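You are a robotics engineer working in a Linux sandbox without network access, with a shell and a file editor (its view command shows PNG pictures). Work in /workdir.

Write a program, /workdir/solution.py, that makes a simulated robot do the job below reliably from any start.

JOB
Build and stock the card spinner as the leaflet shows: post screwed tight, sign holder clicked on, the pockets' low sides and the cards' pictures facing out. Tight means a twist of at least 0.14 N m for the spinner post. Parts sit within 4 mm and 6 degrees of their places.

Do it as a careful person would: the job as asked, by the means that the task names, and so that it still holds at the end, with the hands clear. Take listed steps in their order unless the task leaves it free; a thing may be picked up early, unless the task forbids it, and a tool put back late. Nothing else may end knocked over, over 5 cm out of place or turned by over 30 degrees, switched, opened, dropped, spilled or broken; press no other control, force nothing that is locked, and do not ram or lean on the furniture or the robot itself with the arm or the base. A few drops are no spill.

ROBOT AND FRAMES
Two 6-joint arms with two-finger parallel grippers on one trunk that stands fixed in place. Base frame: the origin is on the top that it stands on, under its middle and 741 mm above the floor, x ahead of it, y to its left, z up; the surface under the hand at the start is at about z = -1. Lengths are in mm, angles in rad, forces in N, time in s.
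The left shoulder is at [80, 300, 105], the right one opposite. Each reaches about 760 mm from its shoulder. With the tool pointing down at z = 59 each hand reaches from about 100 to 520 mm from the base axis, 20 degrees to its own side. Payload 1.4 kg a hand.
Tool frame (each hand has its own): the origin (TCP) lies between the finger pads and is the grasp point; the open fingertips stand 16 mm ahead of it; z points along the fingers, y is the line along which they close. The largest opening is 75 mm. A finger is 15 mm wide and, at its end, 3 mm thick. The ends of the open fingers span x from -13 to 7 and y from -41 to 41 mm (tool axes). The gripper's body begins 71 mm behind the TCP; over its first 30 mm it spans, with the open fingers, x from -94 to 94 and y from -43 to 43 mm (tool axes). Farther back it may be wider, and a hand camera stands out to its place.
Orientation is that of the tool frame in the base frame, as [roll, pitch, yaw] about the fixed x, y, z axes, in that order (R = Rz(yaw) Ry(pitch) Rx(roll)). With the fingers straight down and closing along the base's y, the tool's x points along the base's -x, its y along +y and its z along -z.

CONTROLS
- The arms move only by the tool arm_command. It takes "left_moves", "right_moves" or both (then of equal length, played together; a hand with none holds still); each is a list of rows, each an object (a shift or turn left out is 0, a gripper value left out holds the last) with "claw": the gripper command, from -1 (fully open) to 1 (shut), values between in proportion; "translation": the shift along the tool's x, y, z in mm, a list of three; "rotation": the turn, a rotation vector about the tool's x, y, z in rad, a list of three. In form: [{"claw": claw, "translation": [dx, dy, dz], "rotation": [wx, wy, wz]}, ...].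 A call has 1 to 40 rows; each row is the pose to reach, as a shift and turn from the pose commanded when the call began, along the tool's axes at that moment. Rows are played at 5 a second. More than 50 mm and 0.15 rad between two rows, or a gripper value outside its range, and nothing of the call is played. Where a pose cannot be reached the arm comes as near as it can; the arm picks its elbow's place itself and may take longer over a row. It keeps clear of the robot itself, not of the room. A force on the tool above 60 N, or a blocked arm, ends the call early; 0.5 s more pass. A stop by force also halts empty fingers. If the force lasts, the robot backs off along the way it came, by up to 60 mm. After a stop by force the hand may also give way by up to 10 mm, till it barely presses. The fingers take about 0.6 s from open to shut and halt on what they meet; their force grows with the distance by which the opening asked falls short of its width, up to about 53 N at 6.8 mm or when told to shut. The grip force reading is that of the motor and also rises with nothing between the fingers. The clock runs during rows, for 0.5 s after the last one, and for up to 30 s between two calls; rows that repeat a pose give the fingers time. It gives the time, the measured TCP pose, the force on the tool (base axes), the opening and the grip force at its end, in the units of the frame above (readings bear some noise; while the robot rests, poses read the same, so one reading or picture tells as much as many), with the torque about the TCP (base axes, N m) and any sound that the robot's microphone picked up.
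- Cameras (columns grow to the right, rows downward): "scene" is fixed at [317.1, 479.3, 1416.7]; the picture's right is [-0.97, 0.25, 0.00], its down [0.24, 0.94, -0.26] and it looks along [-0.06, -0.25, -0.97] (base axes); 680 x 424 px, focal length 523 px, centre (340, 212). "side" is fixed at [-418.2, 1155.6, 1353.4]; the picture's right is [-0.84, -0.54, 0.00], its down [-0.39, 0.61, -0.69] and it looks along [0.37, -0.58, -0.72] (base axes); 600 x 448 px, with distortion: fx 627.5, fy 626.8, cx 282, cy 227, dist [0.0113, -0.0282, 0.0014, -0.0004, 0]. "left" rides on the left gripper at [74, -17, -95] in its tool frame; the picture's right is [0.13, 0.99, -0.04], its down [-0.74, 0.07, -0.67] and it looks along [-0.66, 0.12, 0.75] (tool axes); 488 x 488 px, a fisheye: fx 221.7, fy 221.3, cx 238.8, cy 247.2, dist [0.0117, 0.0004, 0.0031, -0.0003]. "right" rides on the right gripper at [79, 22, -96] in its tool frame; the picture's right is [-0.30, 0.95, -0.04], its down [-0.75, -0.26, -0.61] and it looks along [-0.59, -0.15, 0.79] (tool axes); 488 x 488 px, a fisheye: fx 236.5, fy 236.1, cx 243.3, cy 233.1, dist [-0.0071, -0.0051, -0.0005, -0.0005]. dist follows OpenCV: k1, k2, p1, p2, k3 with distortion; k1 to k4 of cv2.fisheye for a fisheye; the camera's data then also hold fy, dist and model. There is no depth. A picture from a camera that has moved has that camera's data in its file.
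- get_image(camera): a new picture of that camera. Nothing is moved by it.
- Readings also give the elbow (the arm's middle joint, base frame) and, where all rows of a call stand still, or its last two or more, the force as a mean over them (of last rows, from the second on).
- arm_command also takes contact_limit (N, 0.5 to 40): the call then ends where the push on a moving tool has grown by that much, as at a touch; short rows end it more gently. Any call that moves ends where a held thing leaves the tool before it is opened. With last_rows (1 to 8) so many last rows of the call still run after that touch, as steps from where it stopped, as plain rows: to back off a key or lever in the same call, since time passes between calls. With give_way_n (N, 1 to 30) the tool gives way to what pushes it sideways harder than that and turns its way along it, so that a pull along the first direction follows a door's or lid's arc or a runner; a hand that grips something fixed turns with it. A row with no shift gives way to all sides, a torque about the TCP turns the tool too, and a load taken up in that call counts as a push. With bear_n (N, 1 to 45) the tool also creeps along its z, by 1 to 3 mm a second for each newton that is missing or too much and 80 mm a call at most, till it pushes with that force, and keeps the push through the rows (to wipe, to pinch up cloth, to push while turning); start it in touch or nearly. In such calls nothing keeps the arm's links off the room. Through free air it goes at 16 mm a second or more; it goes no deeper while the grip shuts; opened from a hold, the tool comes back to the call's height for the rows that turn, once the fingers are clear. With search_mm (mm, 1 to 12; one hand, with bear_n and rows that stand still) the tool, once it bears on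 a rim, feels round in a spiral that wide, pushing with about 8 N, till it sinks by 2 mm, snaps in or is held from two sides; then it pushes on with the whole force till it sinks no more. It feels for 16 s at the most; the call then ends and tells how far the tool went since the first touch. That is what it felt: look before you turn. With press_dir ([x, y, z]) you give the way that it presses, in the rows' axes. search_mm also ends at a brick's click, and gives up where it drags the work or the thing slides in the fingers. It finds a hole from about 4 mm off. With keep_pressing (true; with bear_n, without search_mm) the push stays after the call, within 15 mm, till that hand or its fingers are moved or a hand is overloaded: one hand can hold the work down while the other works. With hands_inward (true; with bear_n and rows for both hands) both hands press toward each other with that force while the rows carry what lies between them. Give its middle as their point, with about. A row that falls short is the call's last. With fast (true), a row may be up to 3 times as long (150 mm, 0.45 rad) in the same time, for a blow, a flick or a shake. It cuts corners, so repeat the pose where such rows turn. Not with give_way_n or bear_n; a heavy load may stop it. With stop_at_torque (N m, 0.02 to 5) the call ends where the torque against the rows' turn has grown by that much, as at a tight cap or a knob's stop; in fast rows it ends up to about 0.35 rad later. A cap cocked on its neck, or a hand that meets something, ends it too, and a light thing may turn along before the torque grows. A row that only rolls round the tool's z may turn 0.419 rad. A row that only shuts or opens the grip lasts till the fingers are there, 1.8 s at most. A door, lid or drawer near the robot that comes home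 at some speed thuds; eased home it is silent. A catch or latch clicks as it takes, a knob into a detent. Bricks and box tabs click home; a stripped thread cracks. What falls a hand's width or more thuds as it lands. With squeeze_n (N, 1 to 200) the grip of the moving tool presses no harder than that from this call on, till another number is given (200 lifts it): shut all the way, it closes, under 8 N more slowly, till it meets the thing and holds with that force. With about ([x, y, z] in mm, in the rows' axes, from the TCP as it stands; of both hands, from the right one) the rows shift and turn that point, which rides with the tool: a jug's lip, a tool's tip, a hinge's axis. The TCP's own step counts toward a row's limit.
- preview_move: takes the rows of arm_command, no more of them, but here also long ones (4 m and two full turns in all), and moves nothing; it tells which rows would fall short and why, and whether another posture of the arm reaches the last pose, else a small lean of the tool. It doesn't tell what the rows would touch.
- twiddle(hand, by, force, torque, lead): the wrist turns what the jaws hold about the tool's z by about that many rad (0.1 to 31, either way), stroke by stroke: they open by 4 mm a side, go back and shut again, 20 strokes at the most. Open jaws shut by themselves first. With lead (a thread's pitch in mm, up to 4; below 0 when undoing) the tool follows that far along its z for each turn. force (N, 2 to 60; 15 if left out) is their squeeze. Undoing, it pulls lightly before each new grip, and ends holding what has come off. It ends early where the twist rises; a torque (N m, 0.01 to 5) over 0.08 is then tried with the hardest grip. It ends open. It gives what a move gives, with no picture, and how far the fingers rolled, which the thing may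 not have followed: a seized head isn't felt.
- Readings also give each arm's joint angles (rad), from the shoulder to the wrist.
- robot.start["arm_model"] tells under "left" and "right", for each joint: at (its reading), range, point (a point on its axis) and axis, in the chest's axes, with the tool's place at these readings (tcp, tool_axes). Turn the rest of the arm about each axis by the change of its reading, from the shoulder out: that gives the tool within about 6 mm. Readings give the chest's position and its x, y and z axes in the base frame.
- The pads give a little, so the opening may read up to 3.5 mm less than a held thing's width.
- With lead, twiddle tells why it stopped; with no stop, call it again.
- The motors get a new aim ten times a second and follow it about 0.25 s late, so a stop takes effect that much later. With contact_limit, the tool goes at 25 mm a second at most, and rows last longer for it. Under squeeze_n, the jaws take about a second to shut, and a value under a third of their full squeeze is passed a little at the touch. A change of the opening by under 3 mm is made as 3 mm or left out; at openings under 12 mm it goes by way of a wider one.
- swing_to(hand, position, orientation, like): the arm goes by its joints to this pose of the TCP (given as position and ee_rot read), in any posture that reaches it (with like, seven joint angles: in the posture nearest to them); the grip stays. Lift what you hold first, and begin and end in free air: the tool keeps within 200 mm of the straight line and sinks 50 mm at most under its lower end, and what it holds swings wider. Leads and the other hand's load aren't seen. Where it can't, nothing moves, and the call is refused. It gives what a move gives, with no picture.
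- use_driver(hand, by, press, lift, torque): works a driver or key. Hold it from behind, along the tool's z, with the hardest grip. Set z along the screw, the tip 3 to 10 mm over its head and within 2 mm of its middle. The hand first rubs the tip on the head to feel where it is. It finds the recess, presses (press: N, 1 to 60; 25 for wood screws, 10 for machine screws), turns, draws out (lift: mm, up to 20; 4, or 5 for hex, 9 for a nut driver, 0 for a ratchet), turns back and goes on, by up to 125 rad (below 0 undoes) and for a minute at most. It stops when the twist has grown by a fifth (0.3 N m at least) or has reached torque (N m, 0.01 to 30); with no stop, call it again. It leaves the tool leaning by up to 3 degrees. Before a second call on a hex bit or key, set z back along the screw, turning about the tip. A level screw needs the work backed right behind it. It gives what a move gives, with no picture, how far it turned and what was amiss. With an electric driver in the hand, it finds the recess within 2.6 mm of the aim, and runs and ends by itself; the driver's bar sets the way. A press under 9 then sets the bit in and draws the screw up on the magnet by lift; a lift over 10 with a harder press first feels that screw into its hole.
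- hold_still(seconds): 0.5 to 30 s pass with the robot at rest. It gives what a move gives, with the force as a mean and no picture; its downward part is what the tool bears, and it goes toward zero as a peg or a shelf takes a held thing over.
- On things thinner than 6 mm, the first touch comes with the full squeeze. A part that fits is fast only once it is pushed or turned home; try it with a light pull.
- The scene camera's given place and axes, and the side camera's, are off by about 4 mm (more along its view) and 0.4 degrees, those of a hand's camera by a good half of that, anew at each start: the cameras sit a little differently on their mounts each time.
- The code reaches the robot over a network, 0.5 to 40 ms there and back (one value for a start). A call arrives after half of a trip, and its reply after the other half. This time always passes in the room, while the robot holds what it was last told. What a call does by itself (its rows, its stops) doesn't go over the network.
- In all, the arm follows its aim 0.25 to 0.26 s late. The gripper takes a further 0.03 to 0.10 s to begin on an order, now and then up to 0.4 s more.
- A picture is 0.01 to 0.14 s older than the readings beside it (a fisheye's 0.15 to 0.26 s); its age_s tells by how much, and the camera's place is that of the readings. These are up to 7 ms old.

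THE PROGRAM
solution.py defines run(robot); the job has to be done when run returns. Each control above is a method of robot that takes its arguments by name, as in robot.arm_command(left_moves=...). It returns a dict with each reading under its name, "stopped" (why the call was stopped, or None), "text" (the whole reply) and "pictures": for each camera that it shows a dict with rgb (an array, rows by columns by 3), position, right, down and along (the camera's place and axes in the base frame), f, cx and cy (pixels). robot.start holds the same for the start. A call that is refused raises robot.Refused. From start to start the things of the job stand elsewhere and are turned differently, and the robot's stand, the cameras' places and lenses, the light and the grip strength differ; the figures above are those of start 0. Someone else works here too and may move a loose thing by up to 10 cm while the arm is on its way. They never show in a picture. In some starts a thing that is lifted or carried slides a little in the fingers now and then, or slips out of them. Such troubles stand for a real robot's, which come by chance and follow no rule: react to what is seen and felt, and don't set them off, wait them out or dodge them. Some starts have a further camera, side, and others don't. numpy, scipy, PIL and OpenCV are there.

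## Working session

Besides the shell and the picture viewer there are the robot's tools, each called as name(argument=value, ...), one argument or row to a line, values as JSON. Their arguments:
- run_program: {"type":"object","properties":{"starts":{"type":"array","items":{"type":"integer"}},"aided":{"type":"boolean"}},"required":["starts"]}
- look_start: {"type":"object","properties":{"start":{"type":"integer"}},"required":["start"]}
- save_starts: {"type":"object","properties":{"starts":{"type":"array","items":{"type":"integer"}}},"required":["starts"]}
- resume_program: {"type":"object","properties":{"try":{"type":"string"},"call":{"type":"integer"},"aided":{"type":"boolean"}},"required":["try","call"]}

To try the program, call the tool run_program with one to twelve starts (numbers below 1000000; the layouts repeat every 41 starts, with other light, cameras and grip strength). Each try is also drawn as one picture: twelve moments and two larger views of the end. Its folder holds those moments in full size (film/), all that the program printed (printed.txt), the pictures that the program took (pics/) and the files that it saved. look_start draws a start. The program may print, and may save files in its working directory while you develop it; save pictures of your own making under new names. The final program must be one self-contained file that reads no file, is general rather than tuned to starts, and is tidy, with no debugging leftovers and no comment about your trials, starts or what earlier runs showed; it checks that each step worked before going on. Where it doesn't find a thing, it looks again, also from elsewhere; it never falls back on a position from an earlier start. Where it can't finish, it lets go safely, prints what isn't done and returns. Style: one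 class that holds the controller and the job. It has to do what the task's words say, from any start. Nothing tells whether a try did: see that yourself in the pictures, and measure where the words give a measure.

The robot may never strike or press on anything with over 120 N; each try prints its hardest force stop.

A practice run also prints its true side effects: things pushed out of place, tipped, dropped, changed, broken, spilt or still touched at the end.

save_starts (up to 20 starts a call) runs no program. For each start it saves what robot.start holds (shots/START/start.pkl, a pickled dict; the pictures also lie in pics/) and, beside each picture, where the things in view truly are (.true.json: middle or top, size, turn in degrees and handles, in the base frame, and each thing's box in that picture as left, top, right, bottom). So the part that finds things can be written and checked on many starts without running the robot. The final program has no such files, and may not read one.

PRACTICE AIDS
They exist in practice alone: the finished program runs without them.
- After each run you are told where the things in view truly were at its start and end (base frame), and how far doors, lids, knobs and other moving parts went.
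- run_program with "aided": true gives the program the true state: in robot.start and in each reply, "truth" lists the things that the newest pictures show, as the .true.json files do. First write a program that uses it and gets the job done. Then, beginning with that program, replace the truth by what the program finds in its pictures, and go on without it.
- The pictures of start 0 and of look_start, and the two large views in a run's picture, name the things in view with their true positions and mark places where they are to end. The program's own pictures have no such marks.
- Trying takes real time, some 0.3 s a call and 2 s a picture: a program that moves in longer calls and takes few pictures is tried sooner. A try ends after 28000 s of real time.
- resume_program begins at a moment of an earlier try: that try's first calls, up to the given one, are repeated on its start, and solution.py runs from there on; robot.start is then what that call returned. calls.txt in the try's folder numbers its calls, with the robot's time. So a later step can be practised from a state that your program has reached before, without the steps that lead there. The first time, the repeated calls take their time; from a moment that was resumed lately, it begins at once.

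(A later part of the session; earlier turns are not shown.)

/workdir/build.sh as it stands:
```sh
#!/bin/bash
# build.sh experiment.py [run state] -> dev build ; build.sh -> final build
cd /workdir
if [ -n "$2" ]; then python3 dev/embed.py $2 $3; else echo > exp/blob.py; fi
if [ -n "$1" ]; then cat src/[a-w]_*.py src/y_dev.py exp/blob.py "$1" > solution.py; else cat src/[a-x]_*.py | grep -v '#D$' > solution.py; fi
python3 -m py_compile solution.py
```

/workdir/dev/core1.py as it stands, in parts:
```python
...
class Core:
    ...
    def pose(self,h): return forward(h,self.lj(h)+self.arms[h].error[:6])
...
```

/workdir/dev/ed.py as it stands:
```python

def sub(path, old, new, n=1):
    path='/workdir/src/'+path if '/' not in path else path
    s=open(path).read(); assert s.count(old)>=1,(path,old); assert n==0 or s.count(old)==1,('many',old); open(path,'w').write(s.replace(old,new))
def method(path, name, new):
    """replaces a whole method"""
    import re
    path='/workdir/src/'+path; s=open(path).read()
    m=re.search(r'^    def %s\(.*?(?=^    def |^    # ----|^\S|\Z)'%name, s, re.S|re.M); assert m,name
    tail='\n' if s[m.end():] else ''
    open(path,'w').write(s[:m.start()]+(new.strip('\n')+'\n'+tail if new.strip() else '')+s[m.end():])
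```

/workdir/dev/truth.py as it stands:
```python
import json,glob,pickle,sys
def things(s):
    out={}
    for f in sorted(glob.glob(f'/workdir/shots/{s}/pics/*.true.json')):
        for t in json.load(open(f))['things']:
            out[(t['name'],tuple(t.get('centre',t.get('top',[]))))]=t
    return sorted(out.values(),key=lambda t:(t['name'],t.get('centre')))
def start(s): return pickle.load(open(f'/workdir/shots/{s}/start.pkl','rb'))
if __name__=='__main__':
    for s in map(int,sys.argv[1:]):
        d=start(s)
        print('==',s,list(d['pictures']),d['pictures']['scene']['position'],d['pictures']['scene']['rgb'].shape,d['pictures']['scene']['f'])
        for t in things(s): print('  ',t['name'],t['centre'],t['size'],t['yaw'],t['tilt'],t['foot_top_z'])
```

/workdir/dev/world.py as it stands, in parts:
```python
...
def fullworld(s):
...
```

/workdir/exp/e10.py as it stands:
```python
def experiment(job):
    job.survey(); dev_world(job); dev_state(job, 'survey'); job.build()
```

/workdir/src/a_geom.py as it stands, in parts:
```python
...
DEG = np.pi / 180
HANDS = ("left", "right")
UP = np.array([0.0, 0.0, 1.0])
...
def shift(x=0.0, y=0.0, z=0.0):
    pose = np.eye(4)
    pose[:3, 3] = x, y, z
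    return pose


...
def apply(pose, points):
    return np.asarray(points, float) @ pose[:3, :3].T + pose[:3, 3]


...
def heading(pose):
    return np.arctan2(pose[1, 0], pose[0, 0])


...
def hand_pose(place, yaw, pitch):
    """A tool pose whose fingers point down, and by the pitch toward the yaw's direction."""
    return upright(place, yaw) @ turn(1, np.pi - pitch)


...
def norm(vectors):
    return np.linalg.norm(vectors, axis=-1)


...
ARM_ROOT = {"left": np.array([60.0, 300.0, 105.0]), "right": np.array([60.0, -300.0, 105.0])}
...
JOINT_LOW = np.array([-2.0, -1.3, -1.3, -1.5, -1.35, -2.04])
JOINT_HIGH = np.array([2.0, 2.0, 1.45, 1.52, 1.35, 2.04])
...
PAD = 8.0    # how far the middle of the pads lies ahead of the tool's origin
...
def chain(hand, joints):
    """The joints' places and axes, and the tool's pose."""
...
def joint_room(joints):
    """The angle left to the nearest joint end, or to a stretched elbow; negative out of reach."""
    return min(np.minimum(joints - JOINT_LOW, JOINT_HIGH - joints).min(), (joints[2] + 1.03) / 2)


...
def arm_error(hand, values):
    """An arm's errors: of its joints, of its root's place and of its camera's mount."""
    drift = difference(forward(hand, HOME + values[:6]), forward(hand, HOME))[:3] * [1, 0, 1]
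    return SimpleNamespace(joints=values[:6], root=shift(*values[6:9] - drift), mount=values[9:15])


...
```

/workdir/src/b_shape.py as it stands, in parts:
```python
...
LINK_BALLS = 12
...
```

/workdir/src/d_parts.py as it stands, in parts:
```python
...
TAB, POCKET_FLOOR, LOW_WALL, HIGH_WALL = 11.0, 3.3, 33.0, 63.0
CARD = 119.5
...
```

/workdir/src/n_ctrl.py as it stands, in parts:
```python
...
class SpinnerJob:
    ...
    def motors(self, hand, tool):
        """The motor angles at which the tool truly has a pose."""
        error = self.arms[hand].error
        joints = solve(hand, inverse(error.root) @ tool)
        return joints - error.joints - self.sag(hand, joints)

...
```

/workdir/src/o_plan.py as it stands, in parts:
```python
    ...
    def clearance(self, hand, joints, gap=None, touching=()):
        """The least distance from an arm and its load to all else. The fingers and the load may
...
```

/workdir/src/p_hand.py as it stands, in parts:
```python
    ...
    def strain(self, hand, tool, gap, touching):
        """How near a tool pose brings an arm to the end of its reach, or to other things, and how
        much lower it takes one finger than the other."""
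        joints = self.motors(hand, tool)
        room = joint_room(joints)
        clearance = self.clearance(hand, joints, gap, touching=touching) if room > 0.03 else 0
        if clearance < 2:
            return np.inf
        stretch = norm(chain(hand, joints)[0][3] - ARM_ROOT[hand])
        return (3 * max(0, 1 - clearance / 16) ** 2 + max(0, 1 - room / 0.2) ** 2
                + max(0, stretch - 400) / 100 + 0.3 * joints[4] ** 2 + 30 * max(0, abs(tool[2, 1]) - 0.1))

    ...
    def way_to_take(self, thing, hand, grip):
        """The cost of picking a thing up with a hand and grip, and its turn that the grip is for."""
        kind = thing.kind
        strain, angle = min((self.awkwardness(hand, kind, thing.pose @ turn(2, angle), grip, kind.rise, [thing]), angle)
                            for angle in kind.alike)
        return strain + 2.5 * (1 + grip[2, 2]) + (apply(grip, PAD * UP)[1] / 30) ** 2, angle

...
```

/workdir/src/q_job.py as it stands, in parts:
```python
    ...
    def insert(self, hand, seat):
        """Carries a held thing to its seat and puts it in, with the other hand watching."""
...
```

```bash
cd /workdir && cat src/d_parts.py; sed -n '/def arm_balls/,$p' src/b_shape.py
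```

```text
# ---------------------------------------------------------------------------- the parts

# The kit's measures at size 1; its true size is found from the turntable. Each part's frame lies
# in the middle of its underside. The low side of a pocket and the picture of a card face along x.
COLLAR, SPINDLE, STUD = 20.0, 73.0, 85.0
BEARING, DISC, HUB = 10.0, 15.5, 38.0
SLOT_CIRCLE, SLOT_STEP = 78.1, 72 * DEG
POST_SHOULDER, POST, THREAD = 107.5, 115.5, 5.4
HOLDER, SOCKET = 29.2, 15.5
TAB, POCKET_FLOOR, LOW_WALL, HIGH_WALL = 11.0, 3.3, 33.0, 63.0
CARD = 119.5
RACK, RACK_PLACES, CARD_ROW = 17.0, 46.6 * np.arange(-2, 3), -113.3


def kit(size):
    """The kinds of parts: their shapes, and by what colour, section and turns they are found."""
    slot = frame((-5.2, 5.2), (-21, 21), 0)
    slots = [turn(2, i * SLOT_STEP) @ shift(SLOT_CIRCLE, 0, DISC) for i in range(5)]
    ovals = [moved(shift(x, 0, 42) @ np.diag([1, 37, 21, 1]) @ turn(1, np.pi / 2), rim(1, 0, 60))
             for x in (-1.7, 1.7)]
    rack = box((-116.5, 116.5), (-171.3, 61.7), (0, RACK))
    shapes = {
        "foot": shape_of([drum(65.2, 0, 8.2), drum(23.3, 13.7, COLLAR, 19.1), drum(6.7, COLLAR, SPINDLE),
                          drum(2.3, SPINDLE, STUD), hull(drum(64, 8, 13.5, 23).corners)]),
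        "bearing": shape_of([drum(19.1, 0, BEARING)], [rim(7.6, BEARING - 1)]),
        "turntable": shape_of([drum(100.4, 0, DISC), drum(18.6, DISC, HUB - 0.4)],
                              [moved(pose, slot) for pose in slots] + [rim(6.8, HUB - 0.4)]),
        "post": shape_of([drum(11.3, 0, 3), drum(11.3, 3, 7, 7.5), drum(7.5, 7, POST_SHOULDER),
                          drum(5.8, POST_SHOULDER, POST)]),
        "holder": shape_of([drum(13.3, 0.6, HOLDER - 1.2, bevel=1.5)], [rim(4.5, HOLDER - 1.2)]),
        "sign": shape_of([hull(np.vstack(ovals)[::2, :3], ovals), drum(4, 0, 24)]),
        "pocket": shape_of([box((-6.3, -3.1), (-48.3, 48.3), (0, HIGH_WALL)),
                            box((-3.1, 6.3), (-48.3, 48.3), (0, LOW_WALL)),
                            box((-4, 4), (-19.5, 19.5), (-TAB, 0))],
                           [frame((-3.1, 3.1), (-45.1, 45.1), LOW_WALL)]),
        "card": shape_of([box((-1.5, 1.5), (-43.7, 43.7), (0, CARD))]),
        "stocked card": shape_of([hull(np.vstack([frame((-4, 2), (-43.7, 43.7), 0),    # all that it sways through
                                                  frame((-1.5, 14), (-43.7, 43.7), CARD)])[:, :3])]),
        "stock": shape_of([drum(98, 0, DISC + POCKET_FLOOR + CARD, 104)]),    # the room that pockets and cards take
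        "rack": shape_of([rack], [moved(shift(x, 0, RACK), slot) for x in RACK_PLACES]),
        "full rack": shape_of([rack] + [box((x - 5, x + 5), (-48.3, 48.3), (RACK, RACK + HIGH_WALL))
                                        for x in RACK_PLACES]
                              + [hull(box((x - 2, x + 2), (CARD_ROW - 44, CARD_ROW + 44),
                                          (RACK, RACK + CARD)).corners) for x in RACK_PLACES]),
    }
    shapes["fallen post"] = shapes["post"]
    any_way, one_way, two_ways = np.arange(-90, 90, 6) * DEG, [0.0], [0.0, np.pi]
    level, reversible = [np.eye(4)], [turn(2, angle) for angle in two_ways]
    leans = [turn(2, yaw) @ turn(1, 14 * DEG) for yaw in np.arange(0, 360, 60) * DEG]
    fallen = [way @ shift(0, size * POST / 2, 9) @ turn(0, np.pi / 2) for way in reversible]
    # The colour, the section that has it, the yaws of that section, the attitudes in which the
    # part shows such a section, and the mass (kg).
    traits = {
        "foot": ("white", [drum(62, 5, 9)], one_way, level, 0.8),
        "bearing": ("steel", [drum(17, 8, 10)], one_way, level + leans, 0.05),
        "turntable": ("pink", [drum(17, 28, 32)], one_way, [turn(2, i * SLOT_STEP / 4) for i in range(4)], 0.29),
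        "post": ("brass", [drum(6, 73, 77)], one_way, level, 0.12),
        "fallen post": ("brass", [box((-5, 5), (-48, 48), (7, 11))], any_way, fallen, 0.12),
        "holder": ("pink", [drum(12, 16, 20)], one_way, level, 0.01),
        "sign": ("white", [box((-1, 1), (-32, 32), (40, 44))], any_way, level, 0.01),
        "pocket": ("teal", [box((-4, 4), (-46, 46), (23, 27))], any_way, reversible, 0.04),
        "card": ("white", [box((-1, 1), (-41, 41), (88, 92))], any_way, level, 0.01),
        "full rack": ("teal", [box((x - 3, x + 3), (-46, 46), (62, 66)) for x in RACK_PLACES],
                      any_way, reversible, 0.8),
    }
    traits.update({name: (None, [rack], any_way, level, 0.01) for name in ("stocked card", "stock", "rack")})
    kinds = {name: SimpleNamespace(name=name, shape=scaled(shapes[name], size), colour=colour,
                                   section=scaled(shape_of(section), size), yaws=yaws, attitudes=attitudes,
                                   weight=9.81 * mass * size ** 3)
             for name, (colour, section, yaws, attitudes, mass) in traits.items()}
    # Where the pads may go, how thick the part is there, the turns that leave it alike for the
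    # fingers, their squeeze (N), and how far it rises till it is free.
    all_ways = np.arange(0, 360, 15) * DEG
    holds = {
        "bearing": ([(0, 0, 11 / size)], 38.2, all_ways, 40, 20),
        "turntable": ([(0, 0, 27.5)], 37.2, all_ways, 200, 25),
        "post": ([(0, 0, 70), (0, 0, 88)], 15.0, all_ways, 200, 30),
        "holder": ([(0, 0, 19)], 26.6, all_ways, 200, 25),
        "sign": ([(0, 0, 46)], 3.4, two_ways, 30, 25),
        "pocket": ([(-4.7, y, 54) for y in (0, -17, 17, -34, 34)], 3.2, one_way, 40, 25),
        "card": ([(0, y, CARD - z) for y in (0, -24, 24) for z in (18, 38)], 3.0, one_way, 25, 22),
        "stocked card": ([(5, 0, CARD - 18)], 3.0, one_way, 25, 22),
    }
    for name, (pads, thickness, alike, squeeze, rise) in holds.items():
        grips = [hand_pose(size * np.array(pad), yaw * DEG, pitch * DEG) @ shift(z=-PAD) for pad in pads
                 for yaw in ((90, -90) if alike is one_way else (90,)) for pitch in range(-40, 73, 8)]
        vars(kinds[name]).update(grips=grips, thickness=size * thickness, alike=alike, squeeze=squeeze,
                                 opening=size * thickness + (17 if thickness > 6 else 14), rise=rise)
    kinds["stocked card"].opening += 12
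    # The part that it sits on, its poses there, and how deep it goes in.
    seats = {
        "bearing": ("foot", [upright(COLLAR * UP, yaw) for yaw in all_ways], STUD - COLLAR),
        "turntable": ("foot", [upright((COLLAR + BEARING) * UP, yaw) for yaw in all_ways],
                      STUD - COLLAR - BEARING),
        "post": ("foot", [upright((SPINDLE + THREAD) * UP, yaw) for yaw in all_ways], STUD - SPINDLE - THREAD),
        "holder": ("post", [upright(POST_SHOULDER * UP, yaw) for yaw in all_ways], POST - POST_SHOULDER),
        "sign": ("holder", [upright((HOLDER - SOCKET) * UP, yaw) for yaw in all_ways], SOCKET),
        "pocket": ("turntable", slots, TAB),
        "card": ("pocket", [shift(1.0, 0, POCKET_FLOOR) @ turn(1, -3 * DEG)], LOW_WALL - POCKET_FLOOR),
    }
    for name, (host, poses, depth) in seats.items():
        vars(kinds[name]).update(host=host, depth=size * depth, stand_off=6.0 * (name == "card"),
                                 seats=[shift(*(size - 1) * pose[:3, 3]) @ pose for pose in poses],
                                 on_spindle=name in ("bearing", "turntable"))
    return kinds
def arm_balls(hand, joints, gap, mount):
    """Balls that fill an arm's links, camera, palm and fingers: their middles and radii."""
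    places, axes, tool = chain(hand, joints)
    fingers, camera = FINGER_BALLS + [0, gap / 2, 0, 0], apply(mount, -12 * UP)
    balls = np.vstack([np.r_[camera, 18], np.linspace((-5, 0, -126, 7), np.r_[camera, 7], 7)[:-1],
                       PALM_BALLS, fingers, fingers * [1, -1, 1, 1]])
    links = np.vstack([np.linspace(places[1], places[2], 5), np.linspace(places[2], places[3], 6)[1:],
                       places[4], places[4] + 55 * axes[4]])
    return np.vstack([links, apply(tool, balls[:, :3])]), np.r_[[46] * LINK_BALLS, balls[:, 3]]


def self_clearance(hand, middles, radii):
    """The room between the balls of an arm and its own root, that root's plate, and the trunk."""
    root = np.vstack([middles[:4], ARM_ROOT[hand] - 30 * UP, ARM_ROOT[hand] - 70 * UP])
    to_plate = norm(np.maximum(abs(middles - ARM_ROOT[hand] + 100 * UP) - [45, 105, 17], 0)) - 30
    to_own = np.minimum(cdist(middles, root).min(1) - 54, to_plate) - radii
    return min(to_own[LINK_BALLS:].min(), (norm(middles[:, :2]) - radii).min() - 82)


LINK = shape_of([box((-40, 295), (-42, 42), (-42, 70))])
WRIST_LINK = shape_of([box((-40, 110), (-42, 42), (-40, 100))])
PEDESTAL = shape_of([box((-50, 55), (-55, 55), (-120, 40)), box((-45, 45), (-105, 105), (-120, -83))])


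def arm_bodies(hand, joints, gap, root):
    """An arm's bodies, as they hide things from a camera."""
    places, axes, tool = chain(hand, joints)
    bodies = gripper(tool, gap) + [(PEDESTAL, shift(*places[0]))]
    for i, shape in ((1, LINK), (2, LINK), (3, WRIST_LINK)):
        pose, way = shift(*places[i]), unit(places[i + 1] - places[i])
        pose[:3, :3] = np.transpose([way, axes[i], np.cross(way, axes[i])])
        bodies.append((shape, pose))
    return [(shape, root @ pose) for shape, pose in bodies]
```

```bash
cd /workdir && cat dev/t32.py; export OMP_NUM_THREADS=1 OPENBLAS_NUM_THREADS=1; cd dev; (timeout 500 python3 t24.py 100 36 40 > /tmp/a.txt 2>&1 &) ; timeout 500 python3 t24.py 200 36 40; sleep 5; cat /tmp/a.txt
```

```text
from world import *
for s in map(int,sys.argv[2:]):
  job=fullworld(s);R=np.random.default_rng(int(sys.argv[1])+s)
  for h in HANDS: job.arms[h].error=arm_error(h,np.r_[R.normal(size=6)*[.3,.3,.4,3,1.5,1.5]*DEG,np.zeros(9)])
  t=min(job.pockets,key=lambda t:t.pose[0,3])
  job.things=[x for x in job.things if x is t or not any(x is y for y in job.pockets)]
  for flip,h,yaw in((0,'left',-90),(np.pi,'left',90)):
    for y,p in((0,0),(0,4),(0,8),(0,12),(-17,8),(17,8)):
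      tool=t.pose@turn(2,flip)@hand_pose(job.size*np.array([-4.7,y,54]),yaw*DEG,p*DEG)@shift(z=-PAD);out=''
      for z in(0,25,31):
        j=job.motors(h,shift(z=z)@tool);m,r=job.balls(h,j,17)
        c=[(round((D:=distance_to(x.kind.shape,apply(inverse(x.pose),m))-r).min(),1),x.kind.name,int(D.argmin())) for x in job.things if x is not t]
        out+=' | %s %s %d'%min(c)+' own %.0f/%.0f'%(self_clearance(h,m,r),self_clearance(h,*arm_balls(h,j,OPEN,job.arms[h].mount)))
      print(s,round(flip),y,p,out)
36 90 l0|l0|l0|l0l0l0(60)l1STUCK 9
40 90 l0|l0|l0|l0l0l0l1l2|l1l1l1(60)l0(119/132)l1|l0|l0>boardl1| 19
36 90 l0|l0|l0|l0l1(-12)l0(-60)l1STUCK 11
40 90 l0|l0|l0|l0l0l1l2STUCK 9
```

```bash
cd /workdir/dev; export OMP_NUM_THREADS=1 OPENBLAS_NUM_THREADS=1; python3 t32.py 100 36 40; python3 t32.py 200 36; grep -n "PALM_BALLS\|FINGER_BALLS =" -A4 ../src/b_shape.py | head -40
```

```text
36 0 0 0  | 1.2 card 98 own 1/11 | 3.7 card 98 own 9/11 | 7.1 card 98 own 12/11
36 0 0 4  | 0.9 card 98 own -2/12 | 6.9 card 98 own 4/12 | 10.0 card 98 own 7/12
36 0 0 8  | 5.0 card 98 own -5/9 | 7.2 card 98 own -0/13 | 13.2 card 98 own 2/13
36 0 0 12  | 8.4 card 98 own -7/0 | 10.0 card 98 own -4/11 | 15.7 card 148 own -2/12
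36 0 -17 8  | 0.7 card 98 own 7/10 | 2.5 card 94 own 11/10 | 6.9 card 94 own 12/10
36 0 17 8  | 11.3 card 55 own -16/-2 | 20.0 card 98 own -10/2 | 20.0 card 98 own -7/4
36 3 0 0  | -3.9 card 98 own 3/17 | 1.2 card 98 own 11/20 | 6.6 card 148 own 14/20
36 3 0 4  | -0.4 card 98 own 0/15 | 4.6 card 98 own 6/18 | 10.1 card 148 own 9/20
36 3 0 8  | 3.9 card 98 own -2/11 | 7.3 card 148 own 2/16 | 13.2 card 148 own 4/17
36 3 0 12  | 8.4 card 98 own -5/3 | 10.1 card 148 own -1/14 | 16.1 card 148 own 0/14
36 3 -17 8  | 11.9 card 55 own -13/0 | 20.0 card 98 own -7/5 | 20.0 card 98 own -5/7
36 3 17 8  | -3.5 card 98 own 9/20 | 2.3 card 94 own 12/20 | 4.4 card 94 own 14/20
40 0 0 0  | -4.0 card 98 own 0/1 | 4.1 card 98 own 9/1 | 10.1 card 98 own 12/1
40 0 0 4  | -0.4 card 98 own -4/1 | 7.5 card 98 own 4/1 | 11.0 card 98 own 7/1
40 0 0 8  | 3.8 card 98 own -7/2 | 10.7 card 98 own -1/2 | 13.7 card 98 own 2/2
40 0 0 12  | 8.3 card 98 own -9/-2 | 11.0 card 98 own -5/3 | 16.5 card 98 own -3/3
40 0 -17 8  | -4.5 card 98 own 5/1 | 1.8 card 94 own 10/1 | 7.3 card 94 own 12/1
40 0 17 8  | 11.8 card 55 own -18/-5 | 19.2 card 98 own -11/4 | 19.2 card 98 own -8/5
40 3 0 0  | -0.1 card 98 own 0/11 | 1.7 card 98 own 9/11 | 7.7 card 98 own 12/11
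40 3 0 4  | 0.2 card 98 own -4/11 | 5.1 card 98 own 4/11 | 11.1 card 98 own 7/11
40 3 0 8  | 3.6 card 98 own -7/7 | 8.3 card 98 own -1/11 | 13.6 card 148 own 2/11
40 3 0 12  | 8.0 card 98 own -9/-1 | 11.2 card 98 own -5/12 | 16.5 card 148 own -3/12
40 3 -17 8  | 11.7 card 104 own -18/-5 | 19.2 card 98 own -11/4 | 19.2 card 98 own -8/5
40 3 17 8  | 0.4 card 98 own 5/11 | 3.2 card 94 own 10/11 | 6.6 card 94 own 12/11
36 0 0 0  | 1.1 card 98 own -1/7 | 3.7 card 98 own 7/7 | 7.1 card 98 own 10/7
36 0 0 4  | 0.9 card 98 own -4/8 | 7.0 card 98 own 2/8 | 10.0 card 98 own 5/8
36 0 0 8  | 5.0 card 98 own -6/6 | 7.2 card 98 own -2/9 | 13.1 card 98 own 0/9
36 0 0 12  | 8.4 card 98 own -10/-2 | 10.0 card 98 own -6/11 | 15.7 card 148 own -4/11
36 0 -17 8  | 0.7 card 98 own 5/6 | 2.5 card 94 own 9/6 | 6.9 card 94 own 11/6
36 0 17 8  | 11.3 card 55 own -18/-5 | 20.1 card 98 own -12/4 | 20.1 card 98 own -10/5
36 3 0 0  | -3.9 card 98 own 1/16 | 1.2 card 98 own 8/16 | 6.6 card 148 own 11/16
36 3 0 4  | -0.3 card 98 own -2/17 | 4.6 card 98 own 4/17 | 10.1 card 148 own 6/17
36 3 0 8  | 4.0 card 98 own -4/9 | 7.2 card 148 own -0/17 | 13.2 card 148 own 2/18
36 3 0 12  | 8.4 card 98 own -8/1 | 10.1 card 148 own -4/16 | 16.1 card 148 own -2/16
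36 3 -17 8  | 11.9 card 55 own -15/-2 | 20.1 card 98 own -10/7 | 20.1 card 98 own -8/8
36 3 17 8  | -3.4 card 98 own 7/16 | 2.3 card 94 own 10/16 | 4.4 card 94 own 12/16
156:FINGER_BALLS = finger_balls()
157:PALM_BALLS = np.array([(x, y, -72, 12) for x in np.linspace(-83, -5, 6) for y in (-31, -15, 0, 15, 31)]
158-                      + [(-44, 0, -110, 34), (-44, 0, -150, 34), (-78, 0, -95, 18)])
159-
160-
161-def arm_balls(hand, joints, gap, mount):
--
166:                       PALM_BALLS, fingers, fingers * [1, -1, 1, 1]])
167-    links = np.vstack([np.linspace(places[1], places[2], 5), np.linspace(places[2], places[3], 6)[1:],
168-                       places[4], places[4] + 55 * axes[4]])
169-    return np.vstack([links, apply(tool, balls[:, :3])]), np.r_[[46] * LINK_BALLS, balls[:, 3]]
170-
```

look_start(
  start=36,
)

```text
time_s: 0.0
left_position: [397.6, 295.8, 125.2]
left_ee_rot: [-3.135, -0.019, 3.141]
left_force: [0.5, -0.7, -0.3]
left_torque: [-0.02, -0.01, -0.02]
left_finger_gap: 75.1
left_grip_force: 0.1
left_joint angles: [0.007, 0.45, 0.0, 1.274, 1.436, 1.564, 0.007]
left_elbow: [195.0, 299.0, 342.8]
right_position: [398.7, -295.9, 118.6]
right_ee_rot: [3.135, -0.031, 3.14]
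right_force: [-0.1, -0.2, -0.7]
right_torque: [0.0, 0.01, 0.0]
right_finger_gap: 75.1
right_grip_force: 0.1
right_joint angles: [0.007, 0.466, 0.0, 1.279, 1.428, 1.564, 0.009]
right_elbow: [199.1, -299.1, 341.1]
chest position: [0.0, 0.1, 105.2]
chest axes: [[1.0, 0.0, 0.0], [0.0, 1.0, 0.0], [0.0, 0.0, 1.0]]
pictures: runs/040_start36/pics/000_scene.png, runs/040_start36/pics/000_right.png, runs/040_start36/pics/000_left.png, runs/040_start36/pics/000_side.png
```

View /workdir/runs/040_start36/pics/000_scene.png

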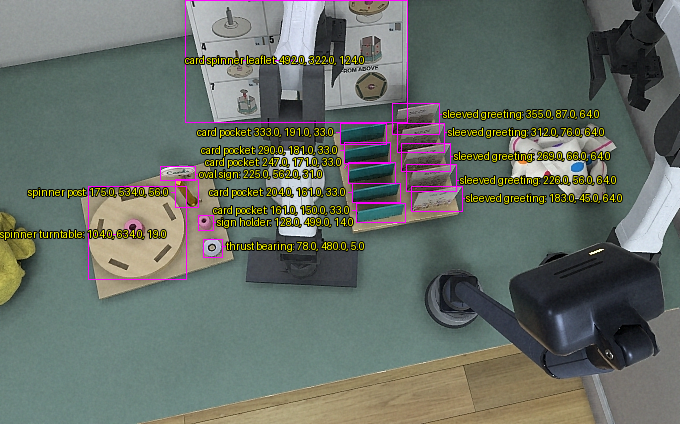

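View /workdir/runs/040_start36/pics/000_side.png

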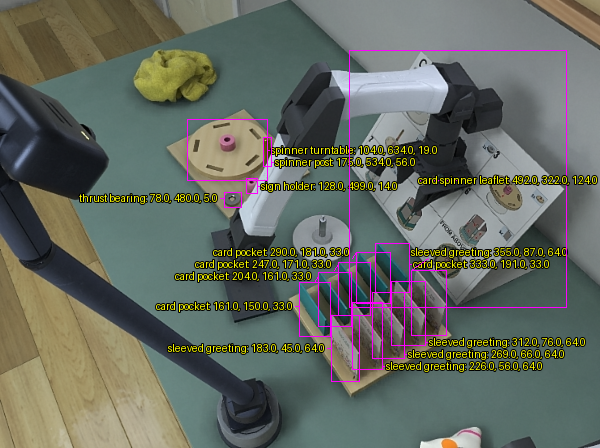

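```bash
cd /workdir/dev; export OMP_NUM_THREADS=1 OPENBLAS_NUM_THREADS=1; cat > t33.py <<'E'
from world import *
for s in map(int,sys.argv[2:]):
  job=fullworld(s);R=np.random.default_rng(int(sys.argv[1])+s)
  for h in HANDS: job.arms[h].error=arm_error(h,np.r_[R.normal(size=6)*[.3,.3,.4,3,1.5,1.5]*DEG,np.zeros(9)])
  t=min(job.pockets,key=lambda t:t.pose[0,3])
  print(t.pose[:3,3],JOINT_LOW,JOINT_HIGH)
  job.things=[x for x in job.things if x is t or not any(x is y for y in job.pockets)]
  for h in HANDS:
   for yaw in (90,-90):
    for y in(-34,0,34):
      out=''
      for p in range(-40,41,8):
        tool=t.pose@hand_pose(job.size*np.array([-4.7,y,54]),yaw*DEG,p*DEG)@shift(z=-PAD)
        j=job.motors(h,tool)
        out+=' J%d%5.2f'%(np.argmin(np.minimum(j-JOINT_LOW,JOINT_HIGH-j)),joint_room(j)) if joint_room(j)<.03 else ' %4.0f/%-2d'%(job.clearance(h,j,17,[t]),job.why)
      print(s,h[0],yaw,'%3d'%y,out)
E
python3 t33.py 100 36 40
```

```text
[161.   150.     8.37] [-2.   -1.3  -1.3  -1.5  -1.35 -2.04] [2.   2.   1.45 1.52 1.35 2.04]
36 l 90 -34  J5-0.56 J5-0.64 J5-0.70 J5-0.76 J5-0.81 J5-0.85 J5-0.88 J5-0.92 J5-0.94 J5-0.97 J5-0.99
36 l 90   0  J5-0.08 J5-0.33 J5-0.51 J5-0.63 J5-0.72 J5-0.78 J5-0.84 J5-0.88 J5-0.92 J5-0.95 J5-0.98
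36 l 90  34   -47/4   -50/4  J5-0.05 J5-0.36 J5-0.56 J5-0.68 J5-0.77 J5-0.83 J5-0.88 J5-0.92 J5-0.96
36 l -90 -34  J3-0.01  -19/5   -13/5    -8/5    -6/5     1/5     1/5     0/5   -12/4   -26/4   -32/4 
36 l -90   0   -29/5   -19/5   -13/5    -8/5    -6/5     1/5    -5/4   -17/4   -36/4   -54/4   -58/4 
36 l -90  34   -37/6   -19/6   -13/6    -8/6   -12/4   -21/4   -27/4   -29/4   -42/4   -53/4   -53/4 
36 r 90 -34  J3-0.61 J3-0.51 J3-0.42 J3-0.33 J3-0.23  -13/4    -8/4     1/4     0/5    -3/5    -7/5 
36 r 90   0  J3-0.60 J3-0.51 J3-0.41 J3-0.32 J3-0.22 J3-0.12  -14/4   -10/4    -2/4     0/5    -1/5 
36 r 90  34  J3-0.60 J3-0.50 J3-0.41 J3-0.31 J3-0.21 J3-0.11 J3-0.09  -15/4   -12/4    -4/4    -1/6 
36 r -90 -34  J5-0.55 J5-0.53 J5-0.53 J5-0.54 J5-0.56 J5-0.58 J5-0.62 J5-0.66 J5-0.70 J5-0.74 J5-0.79
36 r -90   0  J5-0.60 J5-0.58 J5-0.58 J5-0.58 J5-0.60 J5-0.62 J5-0.65 J5-0.68 J5-0.72 J5-0.76 J5-0.81
36 r -90  34  J5-0.65 J5-0.63 J5-0.62 J5-0.62 J5-0.63 J5-0.65 J5-0.68 J5-0.71 J5-0.75 J5-0.78 J5-0.82
[146.   147.    11.03] [-2.   -1.3  -1.3  -1.5  -1.35 -2.04] [2.   2.   1.45 1.52 1.35 2.04]
40 l 90 -34  J5-0.98 J5-1.00 J5-1.02 J5-1.03 J5-1.05 J5-1.06 J5-1.06 J5-1.07 J5-1.08 J5-1.08 J5-1.09
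40 l 90   0  J5-0.75 J5-0.90 J5-0.96 J5-1.00 J5-1.02 J5-1.04 J5-1.05 J5-1.06 J5-1.07 J5-1.08 J5-1.09
40 l 90  34  J3-0.18 J1-0.02 J5-0.75 J5-0.92 J5-0.98 J5-1.02 J5-1.04 J5-1.05 J5-1.06 J5-1.07 J5-1.08
40 l -90 -34   -24/5   -18/5   -10/5   -10/5    -5/5    -4/5    -5/5    -5/5   -15/4   -30/4   -37/4 
40 l -90   0   -24/5   -18/5   -10/5   -10/5    -5/5    -4/5    -7/4   -17/4   -36/4   -56/4   -64/4 
40 l -90  34   -35/6   -18/6    -9/6    -9/6   -12/4   -22/4   -30/4   -34/4   -47/4   -63/4   -64/4 
40 r 90 -34  J3-0.76 J3-0.67 J3-0.58 J3-0.49 J3-0.40 J3-0.10  -24/4   -14/4    -6/4    -4/5    -7/5 
40 r 90   0  J3-0.76 J3-0.67 J3-0.58 J3-0.48 J3-0.39 J3-0.29 J3 0.03  -26/4   -16/4    -9/4     1/4 
40 r 90  34  J3-0.76 J3-0.67 J3-0.57 J3-0.48 J3-0.38 J3-0.28 J3-0.18  -34/4   -29/4   -18/4   -12/4 
40 r -90 -34  J5-0.40 J5-0.38 J5-0.38 J5-0.40 J5-0.42 J5-0.45 J5-0.49 J5-0.54 J5-0.59 J3-0.77 J3-0.87
40 r -90   0  J5-0.46 J5-0.44 J5-0.44 J5-0.45 J5-0.47 J5-0.50 J5-0.53 J5-0.57 J3-0.66 J3-0.76 J3-0.86
40 r -90  34  J5-0.52 J5-0.50 J5-0.49 J5-0.49 J5-0.51 J5-0.54 J5-0.57 J5-0.60 J3-0.65 J3-0.75 J3-0.86
```

```bash
cd /workdir; export OMP_NUM_THREADS=1 OPENBLAS_NUM_THREADS=1; python3 - <<'E'
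import sys; sys.path.insert(0,'/workdir/dev')
from ed import *
sub('d_parts.py','''        "pocket": ([(-4.7, y, 54) for y in (0, -17, 17, -34, 34)], 3.2, one_way, 40, 25),''',
'''        "pocket": ([(-4.7, y, 54) for y in (0, -17, 17, -34, 34)] + [(-4.7, y, 59) for y in (0, -10, 10)],
                   3.2, one_way, 40, 25),''')
sub('p_hand.py','''        clearance = self.clearance(hand, joints, gap, touching=touching) if room > 0.03 else 0
        if clearance < 2:
            return np.inf
        stretch = norm(chain(hand, joints)[0][3] - ARM_ROOT[hand])
        return (3 * max(0, 1 - clearance / 16) ** 2 + max(0, 1 - room / 0.2) ** 2''','''        clearance = self.clearance(hand, joints, gap, touching=touching) if room > 0.03 else -1
        if clearance < 0:
            return np.inf
        stretch = norm(chain(hand, joints)[0][3] - ARM_ROOT[hand])
        return (3 * max(0, 1 - clearance / 16) ** 2 + max(0, 2.5 - clearance) + max(0, 1 - room / 0.2) ** 2''')
sub('p_hand.py','''        kind = thing.kind
        strain, angle = min(''','''        kind, pad = thing.kind, apply(grip, PAD * UP)
        shallow = kind.name == "pocket" and pad[2] > self.size * HIGH_WALL - 6
        strain, angle = min(''')
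sub('p_hand.py','''(apply(grip, PAD * UP)[1] / 30) ** 2, angle''','''(pad[1] / 30) ** 2 + 1.5 * shallow, angle''')
sub('b_shape.py','''    return min(to_own[LINK_BALLS:].min(), (norm(middles[:, :2]) - radii).min() - 82)''',
'''    room = min(to_own[LINK_BALLS:].min(), (norm(middles[:, :2]) - radii).min() - 82)
    return max(room, 4 + room / 2)    # the balls are ample, and may overlap a little at a pinch''')
E
./build.sh exp/e10.py; cd dev;  (for s in 100 300 500; do timeout 500 python3 t24.py $s 36 40; done > /tmp/a.txt 2>&1 &) ; for s in 200 400 600; do timeout 500 python3 t24.py $s 36 40; done; sleep 15; cat /tmp/a.txt
```

```text
36 90 l0|l0|l0|l0l0l0(60)l1(18/72)(48)l3|l0l1l0(36/72)(36)l0(24/72)(48)l0|l0|l2| 29
40 90 l0|l0|l0|l0l0l0l1l2|l1l1l1(60)l0(119/132)l1|l0|l0>boardl1| 23
36 90 l0|l0|l0|l0l0l0(36/60)(24)l1(48/72)(24)l3|l0(60)l0(60/72)l1(66/84)l1(72/96)(24)l0|l0|l2| 36
40 90 l0|l0|l0|l0l0l0l2(-84)l2|l0l1l0(36)l0(60)l0|l0|l0>boardl1| 28
36 90 l0|l0|l0|l0l0l0l1(48)l2|l0l1(36/72)(36)l0(42/72)(36)l0(30/72)(36)l0|l0|l2| 30
40 90 l0|l0|l0|l0l0l0l1l3|l1l1(60)l0(72)l0(84)l0|l0|l0>boardl1| 28
36 90 l0|l0|l0|l0l1(-12)l0l2(-69/-144)(-78/-84)l1|l0l1l1l0(60)l0|l0|l0>boardl1| 30
40 90 l0|l0|l0|l0l0l1l2(84)l5|l0l0l0l1(-72)l0|l0|l0>boardl1| 32
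36 90 l0|l0|l0|l0l0l1(-24)l0(-60)l2|l1l1(36)l0(60)l0(106/144)(48)l0|l0|l0>boardl1| 33
40 90 l0|l0|l0|l0l0l0l0(-60)l2|l0l1(-72)l0(-72)l0(-72)l0|l0|l0>boardl1| 33
36 90 l2|l0|l0|l0l0l0(-24)l0l1|l1l1(48)l0(72)l1l0|l1|l0>boardl1| 24
40 90 l0|l0|l0|l0l0l0l1(-72)l2|l0l0l1(-36)l0l1|l0|l0>boardl1| 26
```

```bash
cd /workdir/dev; export OMP_NUM_THREADS=1 OPENBLAS_NUM_THREADS=1; sed -i 's/    job=fullworld(s)$/    job=fullworld(s)\n    if not job: print(s,"no");continue/' t24.py; (timeout 570 python3 t24.py 700 $(seq 0 2 40) > /tmp/a.txt 2>&1 &) ; timeout 570 python3 t24.py 700 $(seq 1 2 40) > /tmp/b.txt 2>&1; sleep 5; cat /tmp/a.txt /tmp/b.txt | sort -n | cut -c1-110
```

```text
 0 93 l1|l0|l0|l0l1l1l1l2|l2l2l3(84)l3(131/144)l4|l1|l2| 23
 1 93 l0|l0|l1|l0>boardl1l1(84)l1(96)l2l5|l3r3r3l3(-87/-156)l3|l1|l1| 37
 2 93 l0|l0|l1|l0l1l2(60)l1(108/120)l2|l2l3r3r3l3|l1|l0>boardl1| 34
 3 93 l0|l0|l0|l0l1l1l1(60)l1|l2l2l3l4(36)l2|l0|l1| 25
 4 99 l1|l1|l1|r1r1l2(60)r1(144)r1|r2r2(-36)r2r2(-84)r2|l1|l1| 41
 5 99 r1|l1|r1|r0r0r1(-120)r0r1|l4l3r5STUCK 23
 6 90 l0|l0|l0|l0l0l0l1l1|l1l1l1(48)l1(107/132)(24)l1|l0|l1| 24
 7 93 l0|l0|l1|l0l0l1l2(-156)l2|l2l2l3r3(-84)l3|l1|l1| 25
 8 90 l0|l0|l0|l0l0l0l1(36)l1|l1l1l2l2(36)l2|l0|l1| 20
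 9 93 l0|l0|l1|l0l1l1l3(-72)l2|r2r2l2l2(-138/-144)l1|l1|l1| 25
10 99 r0|l1|r1|r1r1r1r2(126/132)(12)r2|r2r2(-48)r1(119/132)r4(60)r5|l1|l2| 40
11 93 l1|l0|l0|l0l1l1l2(72)l1|l2l2l3(72)l3l2|l1|l1>boardl1| 27
12 90 l0|l0|l0|l0l1l0l1l2|l1l1l1(-12)l1(-48)l1|l0|l1| 19
13 93 l0|l0|l0|l0l1l1(48)l1(84)l1|l2l2(48)r3(132)l2r2|l1|l1| 33
14 93 l1|l0|l0|l0l1l1l1(108)l1|l2l2l3(36)r2l2|l1|l1| 26
15 09 r0|r0|r0|r0r0(-24)r0(-12)r1r1|r0r0(-72)r1(-60)r1(-60)r1|r0|r1| 28
16 93 l0|l0|l0|l0l0l1l2(120)l1|l1l2l2(72)l3(131/144)l3|l1|l2>rackl1| 32
17 09 r0|r0|r0|r0r0r0r1(72)r0|r1r1r1(60)r1r0|r0|r1| 23
18 93 l0|l0|l0|l0l1l1l1l2|l2r2l3(84)r2(72)r2|l1|l1| 26
19 99 r0|l1|r1|r0r0r1r1(143/180)r1|r1(36)r1r2(72)r2r2|r1|r2| 32
20 93 l0|l0|l0|l0l1r1l2r2|r2l3(48)r2(72)r2(72)r1|l1|l1>boardl1| 33
21 90 l0|l0|l0|l0l0l1(-96)l1(-72)l1|l2l2l3(60)l2(112/156)(48)l1|l1|l2| 30
22 99 l1|l1|r1|r0r1r1r2(-137/-168)(-36)r0|r2r2(36)r2r3(-120)r2|r1|l2| 36
23 93 l0|l0|l1|l0l1l2l2(84)l3|r2r2l2(84)r2(108/120)l2|l1|l2| 30
24 99 l0|l0|l0|l1l1l1l1(48)l1|r2l2l2l2(-108)l3|l1|l1| 29
25 99 r0|l1|r1|r0r0r1r1(119/156)r1|r1r2(36)r1r2(-126/-132)r1|r1|r2| 29
26 99 l1|l0|l1|r0r1r1(120)r0r1|r2l2(-60)r2(-72)r3(137/156)r2|l1|l1>boardl1| 43
27 99 l0|l0|l1|l1l2r1r2(108)r2|r3l3r3l5>rackl3(-60)r3|l1|l1| 43
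28 99 r0|l1|r1|r1r1r1(120)r1(108)r1|r2(48)r2(60)r2(84)r3(72)r3|r1|l3| 54
29 99 r0|l1|r1|r0r1r0(96)r1r2|r1(12)r1(96)r2(72)r2(72)r3|r1|l2| 42
30 93 l0|l0|l0|l0l0l1l1l1|l2l2r3(-96)l2(-84)l1|l1|l1>boardl1| 27
31 90 l1|l0|l0|l0l0l0l1(96)l0|l2l2l2(84)l1(100/144)(36)l1|l1|l0>boardl1| 32
32 90 l0|l0|l0|l0l0l0l1(-72)l1|l1l1(-24)l1(48)l1l2|l1|l1| 29
33 90 l0|l0|l0|l0l0l1(-48)l0(-72)l1|l1l2l1(72)l1(108)l1|l1|l1| 32
35 99 r1|l1|r1|r1r1r1(94/132)r1(108)r2|r2r3(84)r1(72)r3(72)r3|r1|l2| 39
```

```bash
cd /workdir/dev; export OMP_NUM_THREADS=1 OPENBLAS_NUM_THREADS=1; (timeout 570 python3 t24.py 700 34 37 38 39 > /tmp/a.txt 2>&1 &) ; cat > t34.py <<'E'
from world import *
s=int(sys.argv[2])
job=fullworld(s);R=np.random.default_rng(int(sys.argv[1])+s)
for h in HANDS: job.arms[h].error=arm_error(h,np.r_[R.normal(size=6)*[.3,.3,.4,3,1.5,1.5]*DEG,np.zeros(9)]);print(job.arms[h].error.joints/DEG)
print(job.foot.pose[:3,3])
for t in job.cards:
  out=''
  for h in HANDS:
    c,i=min((job.way_to_take(t,h,g)[0],i) for i,g in enumerate(t.kind.grips));g=t.kind.grips[i]
    out+=' %s %.1f pitch %d pad %s'%(h,c,round(np.arctan2(-g[2,0],-g[2,2])/DEG),apply(g,PAD*UP).round())
  print(t.pose[:3,3].round(),round(heading(t.pose)/DEG),out)
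E
python3 t34.py 700 5; for s in 800 900 1000; do python3 t24.py $s 5; done; cat /tmp/a.txt
```

```text
[ 0.3  -0.23  0.18  0.68 -0.15  0.46]
[ 0.01 -0.09  0.27 -2.48 -0.06  1.25]
[376.49 -93.45  -0.26]
[ 167. -343.   17.] 169  left 5.2 pitch 56 pad [  0. -25. 104.] right inf pitch -40 pad [  0.   0. 104.]
[ 214. -352.   17.] 169  left inf pitch -40 pad [  0.   0. 104.] right 1.9 pitch 8 pad [ 0.  0. 83.]
[ 266. -369.   17.] 169  left inf pitch -40 pad [  0.   0. 104.] right inf pitch -40 pad [  0.   0. 104.]
[ 307. -369.   17.] 169  left inf pitch -40 pad [  0.   0. 104.] right inf pitch -40 pad [  0.   0. 104.]
[ 354. -378.   17.] 169  left inf pitch -40 pad [  0.   0. 104.] right 2.1 pitch 8 pad [ 0.  0. 83.]
 5 99 r1|l1|r1|r0r0r1r1(130/180)r1|r2r3(36)r2r3r2>rack(96)r1|r1|l2| 43
 5 99 r1|l1|r1|r1r1l1r2(119/132)r1|l4l3STUCK 20
 5 99 r1|l1|r1|r0r1(-120)r0r1(-96)r1|r3l3r4r3>rackr3(118/168)(48)r2|r1|l3| 36
34 99 l1|l1|l1|r1l1r1(-108)r1(-108)r1|r2r3(124/168)r2(-60)r2r2|l1|l1| 44
37 99 r0|l1|r1|r0r0r0r1(-132)r0|r1r1r1(72)r1(-150/-156)r2|r1|l2| 36
```

```bash
cd /workdir/dev; export OMP_NUM_THREADS=1 OPENBLAS_NUM_THREADS=1; cat world.py; cat > t35.py <<'E'
from world import *
s=int(sys.argv[2])
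job=fullworld(s);R=np.random.default_rng(int(sys.argv[1])+s)
for h in HANDS: job.arms[h].error=arm_error(h,np.r_[R.normal(size=6)*[.3,.3,.4,3,1.5,1.5]*DEG,np.zeros(9)])
h='right'
def cell(tool,t):
    j=job.motors(h,tool)
    return ' J%d%5.2f'%(np.argmin(np.minimum(j-JOINT_LOW,JOINT_HIGH-j)),joint_room(j)) if joint_room(j)<.03 else ' %4.0f/%-2d'%(job.clearance(h,j,17,[t]),job.why)
for i in map(int,sys.argv[3:]):
  t=job.cards[i]
  for yaw in (90,-90):
    for z in (18,38):
     for up in(0,22):
      print(i,'%3d'%yaw,z,'%2d'%up,''.join(cell(shift(z=up)@t.pose@hand_pose(job.size*np.array([0,0,CARD-z]),yaw*DEG,p*DEG)@shift(z=-PAD),t) for p in range(-40,73,16)))
E
python3 t35.py 700 5 2 3
```

```text
from lib import *
from truth import things,start
NAMES={'spinner foot':'foot','thrust bearing':'bearing','spinner turntable':'turntable','spinner post':'post','sign holder':'holder','oval sign':'sign','card pocket':'pocket','sleeved greeting':'card'}
def trueworld(s):
    job=SpinnerJob(SimpleNamespace(start=start(s)));T=things(s)
    if s+41<60:
        T2=things(s+41);dz=np.median([a['centre'][2]-b['centre'][2] for a in T for b in T2 if a['name']==b['name'] and a['name'] in NAMES])
        for t in T2:
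            if t['name'] in NAMES and not any(u['name']==t['name'] and (norm(np.subtract(u['centre'],t['centre'])[:2])<25 or t['name'] not in('card pocket','sleeved greeting')) for u in T): t['centre'][2]+=dz;T.append(t)
    c=[t for t in T if t['name']=='sleeved greeting'];tt=[t for t in T if t['name']=='spinner turntable']
    size=max(c[0]['size'])/120.5*1.01 if c else max(tt[0]['size'])/201
    job.resize(size/job.size-1);job.pockets=[];job.cards=[]
    for t in T:
        n=NAMES.get(t['name'])
        if not n: continue
        k=job.kinds[n];pose=upright(t['centre'],(t['yaw']-90)*DEG)@turn(1,-4*DEG*(n=='card'))@shift(*-k.shape.middle);th=job.add(n,pose)
        if n in('pocket','card'): getattr(job,n+'s').append(th)
        else: setattr(job,n,th)
    for h in HANDS: job.arms[h].mount=inverse(job.arms[h].read)@camera_pose(job.reply['pictures'][h]);job.arms[h].aim=job.arms[h].joints=PARKED
    if not hasattr(job,'foot'): job.foot=job.add('foot',upright(pickle.load(open('/workdir/dev/feet.pkl','rb'))[s]))
    job.floor=job.foot.pose[2,3];job.rack=SimpleNamespace(pose=job.cards[0].pose@turn(2,np.pi));job.mark_bounds(np.array([[3000,0,100.]]))
    return job
def fullworld(s):
    job=trueworld(s);z=job.size
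    if not all(hasattr(job,n) for n in('bearing','turntable','post','holder','sign')) or len(job.cards)<5: return None
    R=upright(np.mean([c.pose[:3,3] for c in job.cards],0),heading(job.cards[0].pose)+np.pi)@shift(0,-z*CARD_ROW,-z*RACK)
    if len(job.pockets)==5: R[:2,3]=np.mean([c.pose[:2,3] for c in job.pockets],0)
    job.rack=job.add('rack',R)
    for t in job.cards+job.pockets: t.on=job.rack
    for h in HANDS: job.arms[h].aim=job.berth(h)
    job.board=SimpleNamespace(pose=job.turntable.pose,kind=SimpleNamespace(name='board'))
    return job
2  90 18  0  J3-0.07 J3 0.02    4/7    10/7     9/7  J3-0.03 J3-0.19 J5-0.50
2  90 18 22  J3-0.16 J3-0.07 J3-0.01 J3 0.01 J3-0.02 J3-0.11 J3-0.28 J3-0.51
2  90 38  0  J3 0.01   -5/8    -5/8    -2/8    -4/8    -5/11 J3-0.11 J5-0.50
2  90 38 22  J3-0.08 J3 0.01    5/7    11/7    11/7  J3-0.03 J3-0.20 J5-0.50
2 -90 18  0    -5/12   -3/7     4/7    10/7  J3-0.02 J3-0.16 J5-0.35 J5-0.68
2 -90 18 22  J3-0.05 J3-0.00 J3 0.01 J3-0.03 J3-0.11 J3-0.24 J3-0.43 J5-0.68
2 -90 38  0    -5/13   -5/12   -5/8    -2/8    -4/8  J3-0.08 J5-0.35 J5-0.68
2 -90 38 22  J3 0.03   -2/7     5/7    11/7  J3-0.03 J3-0.16 J5-0.35 J5-0.68
3  90 18  0  J3-0.06 J3 0.02    7/8    10/7     9/8  J3-0.03 J3-0.20 J5-0.46
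3  90 18 22  J3-0.14 J3-0.06 J3-0.01 J3-0.00 J3-0.03 J3-0.12 J3-0.28 J3-0.53
3  90 38  0  J3 0.02   -5/7    -5/7    -0/7    -0/7    -4/9  J3-0.12 J5-0.46
3  90 38 22  J3-0.07 J3 0.02    8/7    11/7     9/7  J3-0.04 J3-0.20 J5-0.46
3 -90 18  0  J3 0.02   -0/7     7/8    10/7  J3-0.00 J3-0.13 J3-0.32 J5-0.60
3 -90 18 22  J3-0.06 J3-0.01 J3 0.00 J3-0.02 J3-0.09 J3-0.21 J3-0.40 J3-0.64
3 -90 38  0    -5/11   -5/10   -4/7    -0/7    -0/7  J3-0.05 J5-0.25 J5-0.61
3 -90 38 22  J3 0.02    1/7     8/7    11/7  J3-0.01 J3-0.13 J3-0.32 J5-0.61
```

View /workdir/shots/5/pics/000_scene.png

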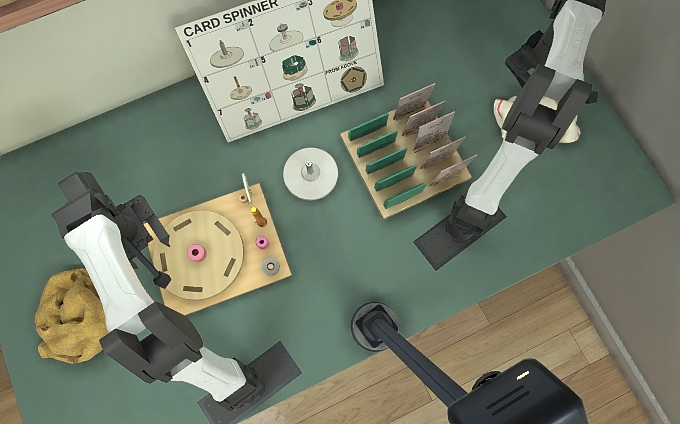

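```bash
cd /workdir; export OMP_NUM_THREADS=1 OPENBLAS_NUM_THREADS=1; python3 - <<'E'
import sys; sys.path.insert(0,'/workdir/dev')
from ed import *
sub('d_parts.py','''        "card": ([(0, y, CARD - z) for y in (0, -24, 24) for z in (18, 38)], 3.0, one_way, 25, 22),''',
'''        "card": ([(0, y, CARD - z) for y in (0, -24, 24) for z in (18, 28, 38)], 3.0, one_way, 25, 22),''')
E
./build.sh exp/e10.py; cd dev;  (for s in 700 900 1100; do timeout 500 python3 t24.py $s 5 10 27; done > /tmp/a.txt 2>&1 &) ; for s in 800 1000 1200; do timeout 500 python3 t24.py $s 5 28 38; done; sleep 15; cat /tmp/a.txt
```

```text
 5 99 r1|l1|r1|r0r0r1r1(130/180)r1|r2r2(36)r2r3r2>rack(96)r1|r1|l2| 61
28 99 r0|l1|r1|r0r1r1r2(143/168)r1|r2r2(-48)r1r2(-84)r3|r1|l2>boardr2| 42
38 93 l0|l0|l0|l0l0l1l1(60)l1|l1l2l2l2r2|l1|l1| 26
 5 99 r1|l1|r1|r0r1(-120)r0r1(-96)r1|r3l3r4r5(118/168)(48)r2|r1|l3| 42
28 99 r0|l1|r1|r0r1r0r2(156)r1|r2r2(60)r2r2(-132)r2|r1|l1>boardr1| 45
38 93 l0|l0|l0|l0l0l0l1(60)l1|l1l2l2(60)l1(120)l1|l1|l1| 35
 5 99 r1|l1|r1|r0r0r1(126/132)r0r1|r3r3(36)r3r3r2>rack(96)r2|r1|l2| 42
28 99 r0|l1|r1|l0>boardr0r1r1(-150/-156)r1r2|r2r1(-60)r2(-60)r3(-82/-132)(-48)r3|l1|l2| 43
38 93 l0|l0|l0|l0l0l1(72)l1(72)l1|l1l3(-36)l2(-72)l1(-120)l2|l1|l1| 44
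 5 99 r1|l1|r1|r0r0r1(-120)r0r1|l4l3r4r3(93/168)(72)r5|r1|l2| 59
10 99 r0|l1|r1|r1r1r1r2(126/132)(12)r2|r2r2(-48)r1(119/132)r4(60)r5|l1|l2| 50
27 99 l0|l0|l1|l1l2r1r2(108)r2|r3l3r3r3>rackl3(-84)l5|l1|l1| 68
 5 99 r1|l1|r1|r1r1l1r2(119/132)r1|l4l3STUCK 19
10 99 r0|l1|r1|r0r1r0(-150/-156)r0r1|r1r2r1(-36)r2(108)r3|l1|l2| 34
27 99 l0|l0|l1|r1l1r1r2(108)r1|r2l2r2(-60)r4(-72)r3|l1|l1| 44
 5 99 r1|l1|r1|r0r0r1r1(-125/-156)(-36)r0|r2r3(36)r2(-132)r3r2>rack(-72)r1|r1|l2| 54
10 99 r0|l1|r1|r0r0r1r1(144)r1|r1(-60)r1(-72)r2(-72)r2(-60)r3|l1|l2| 46
```

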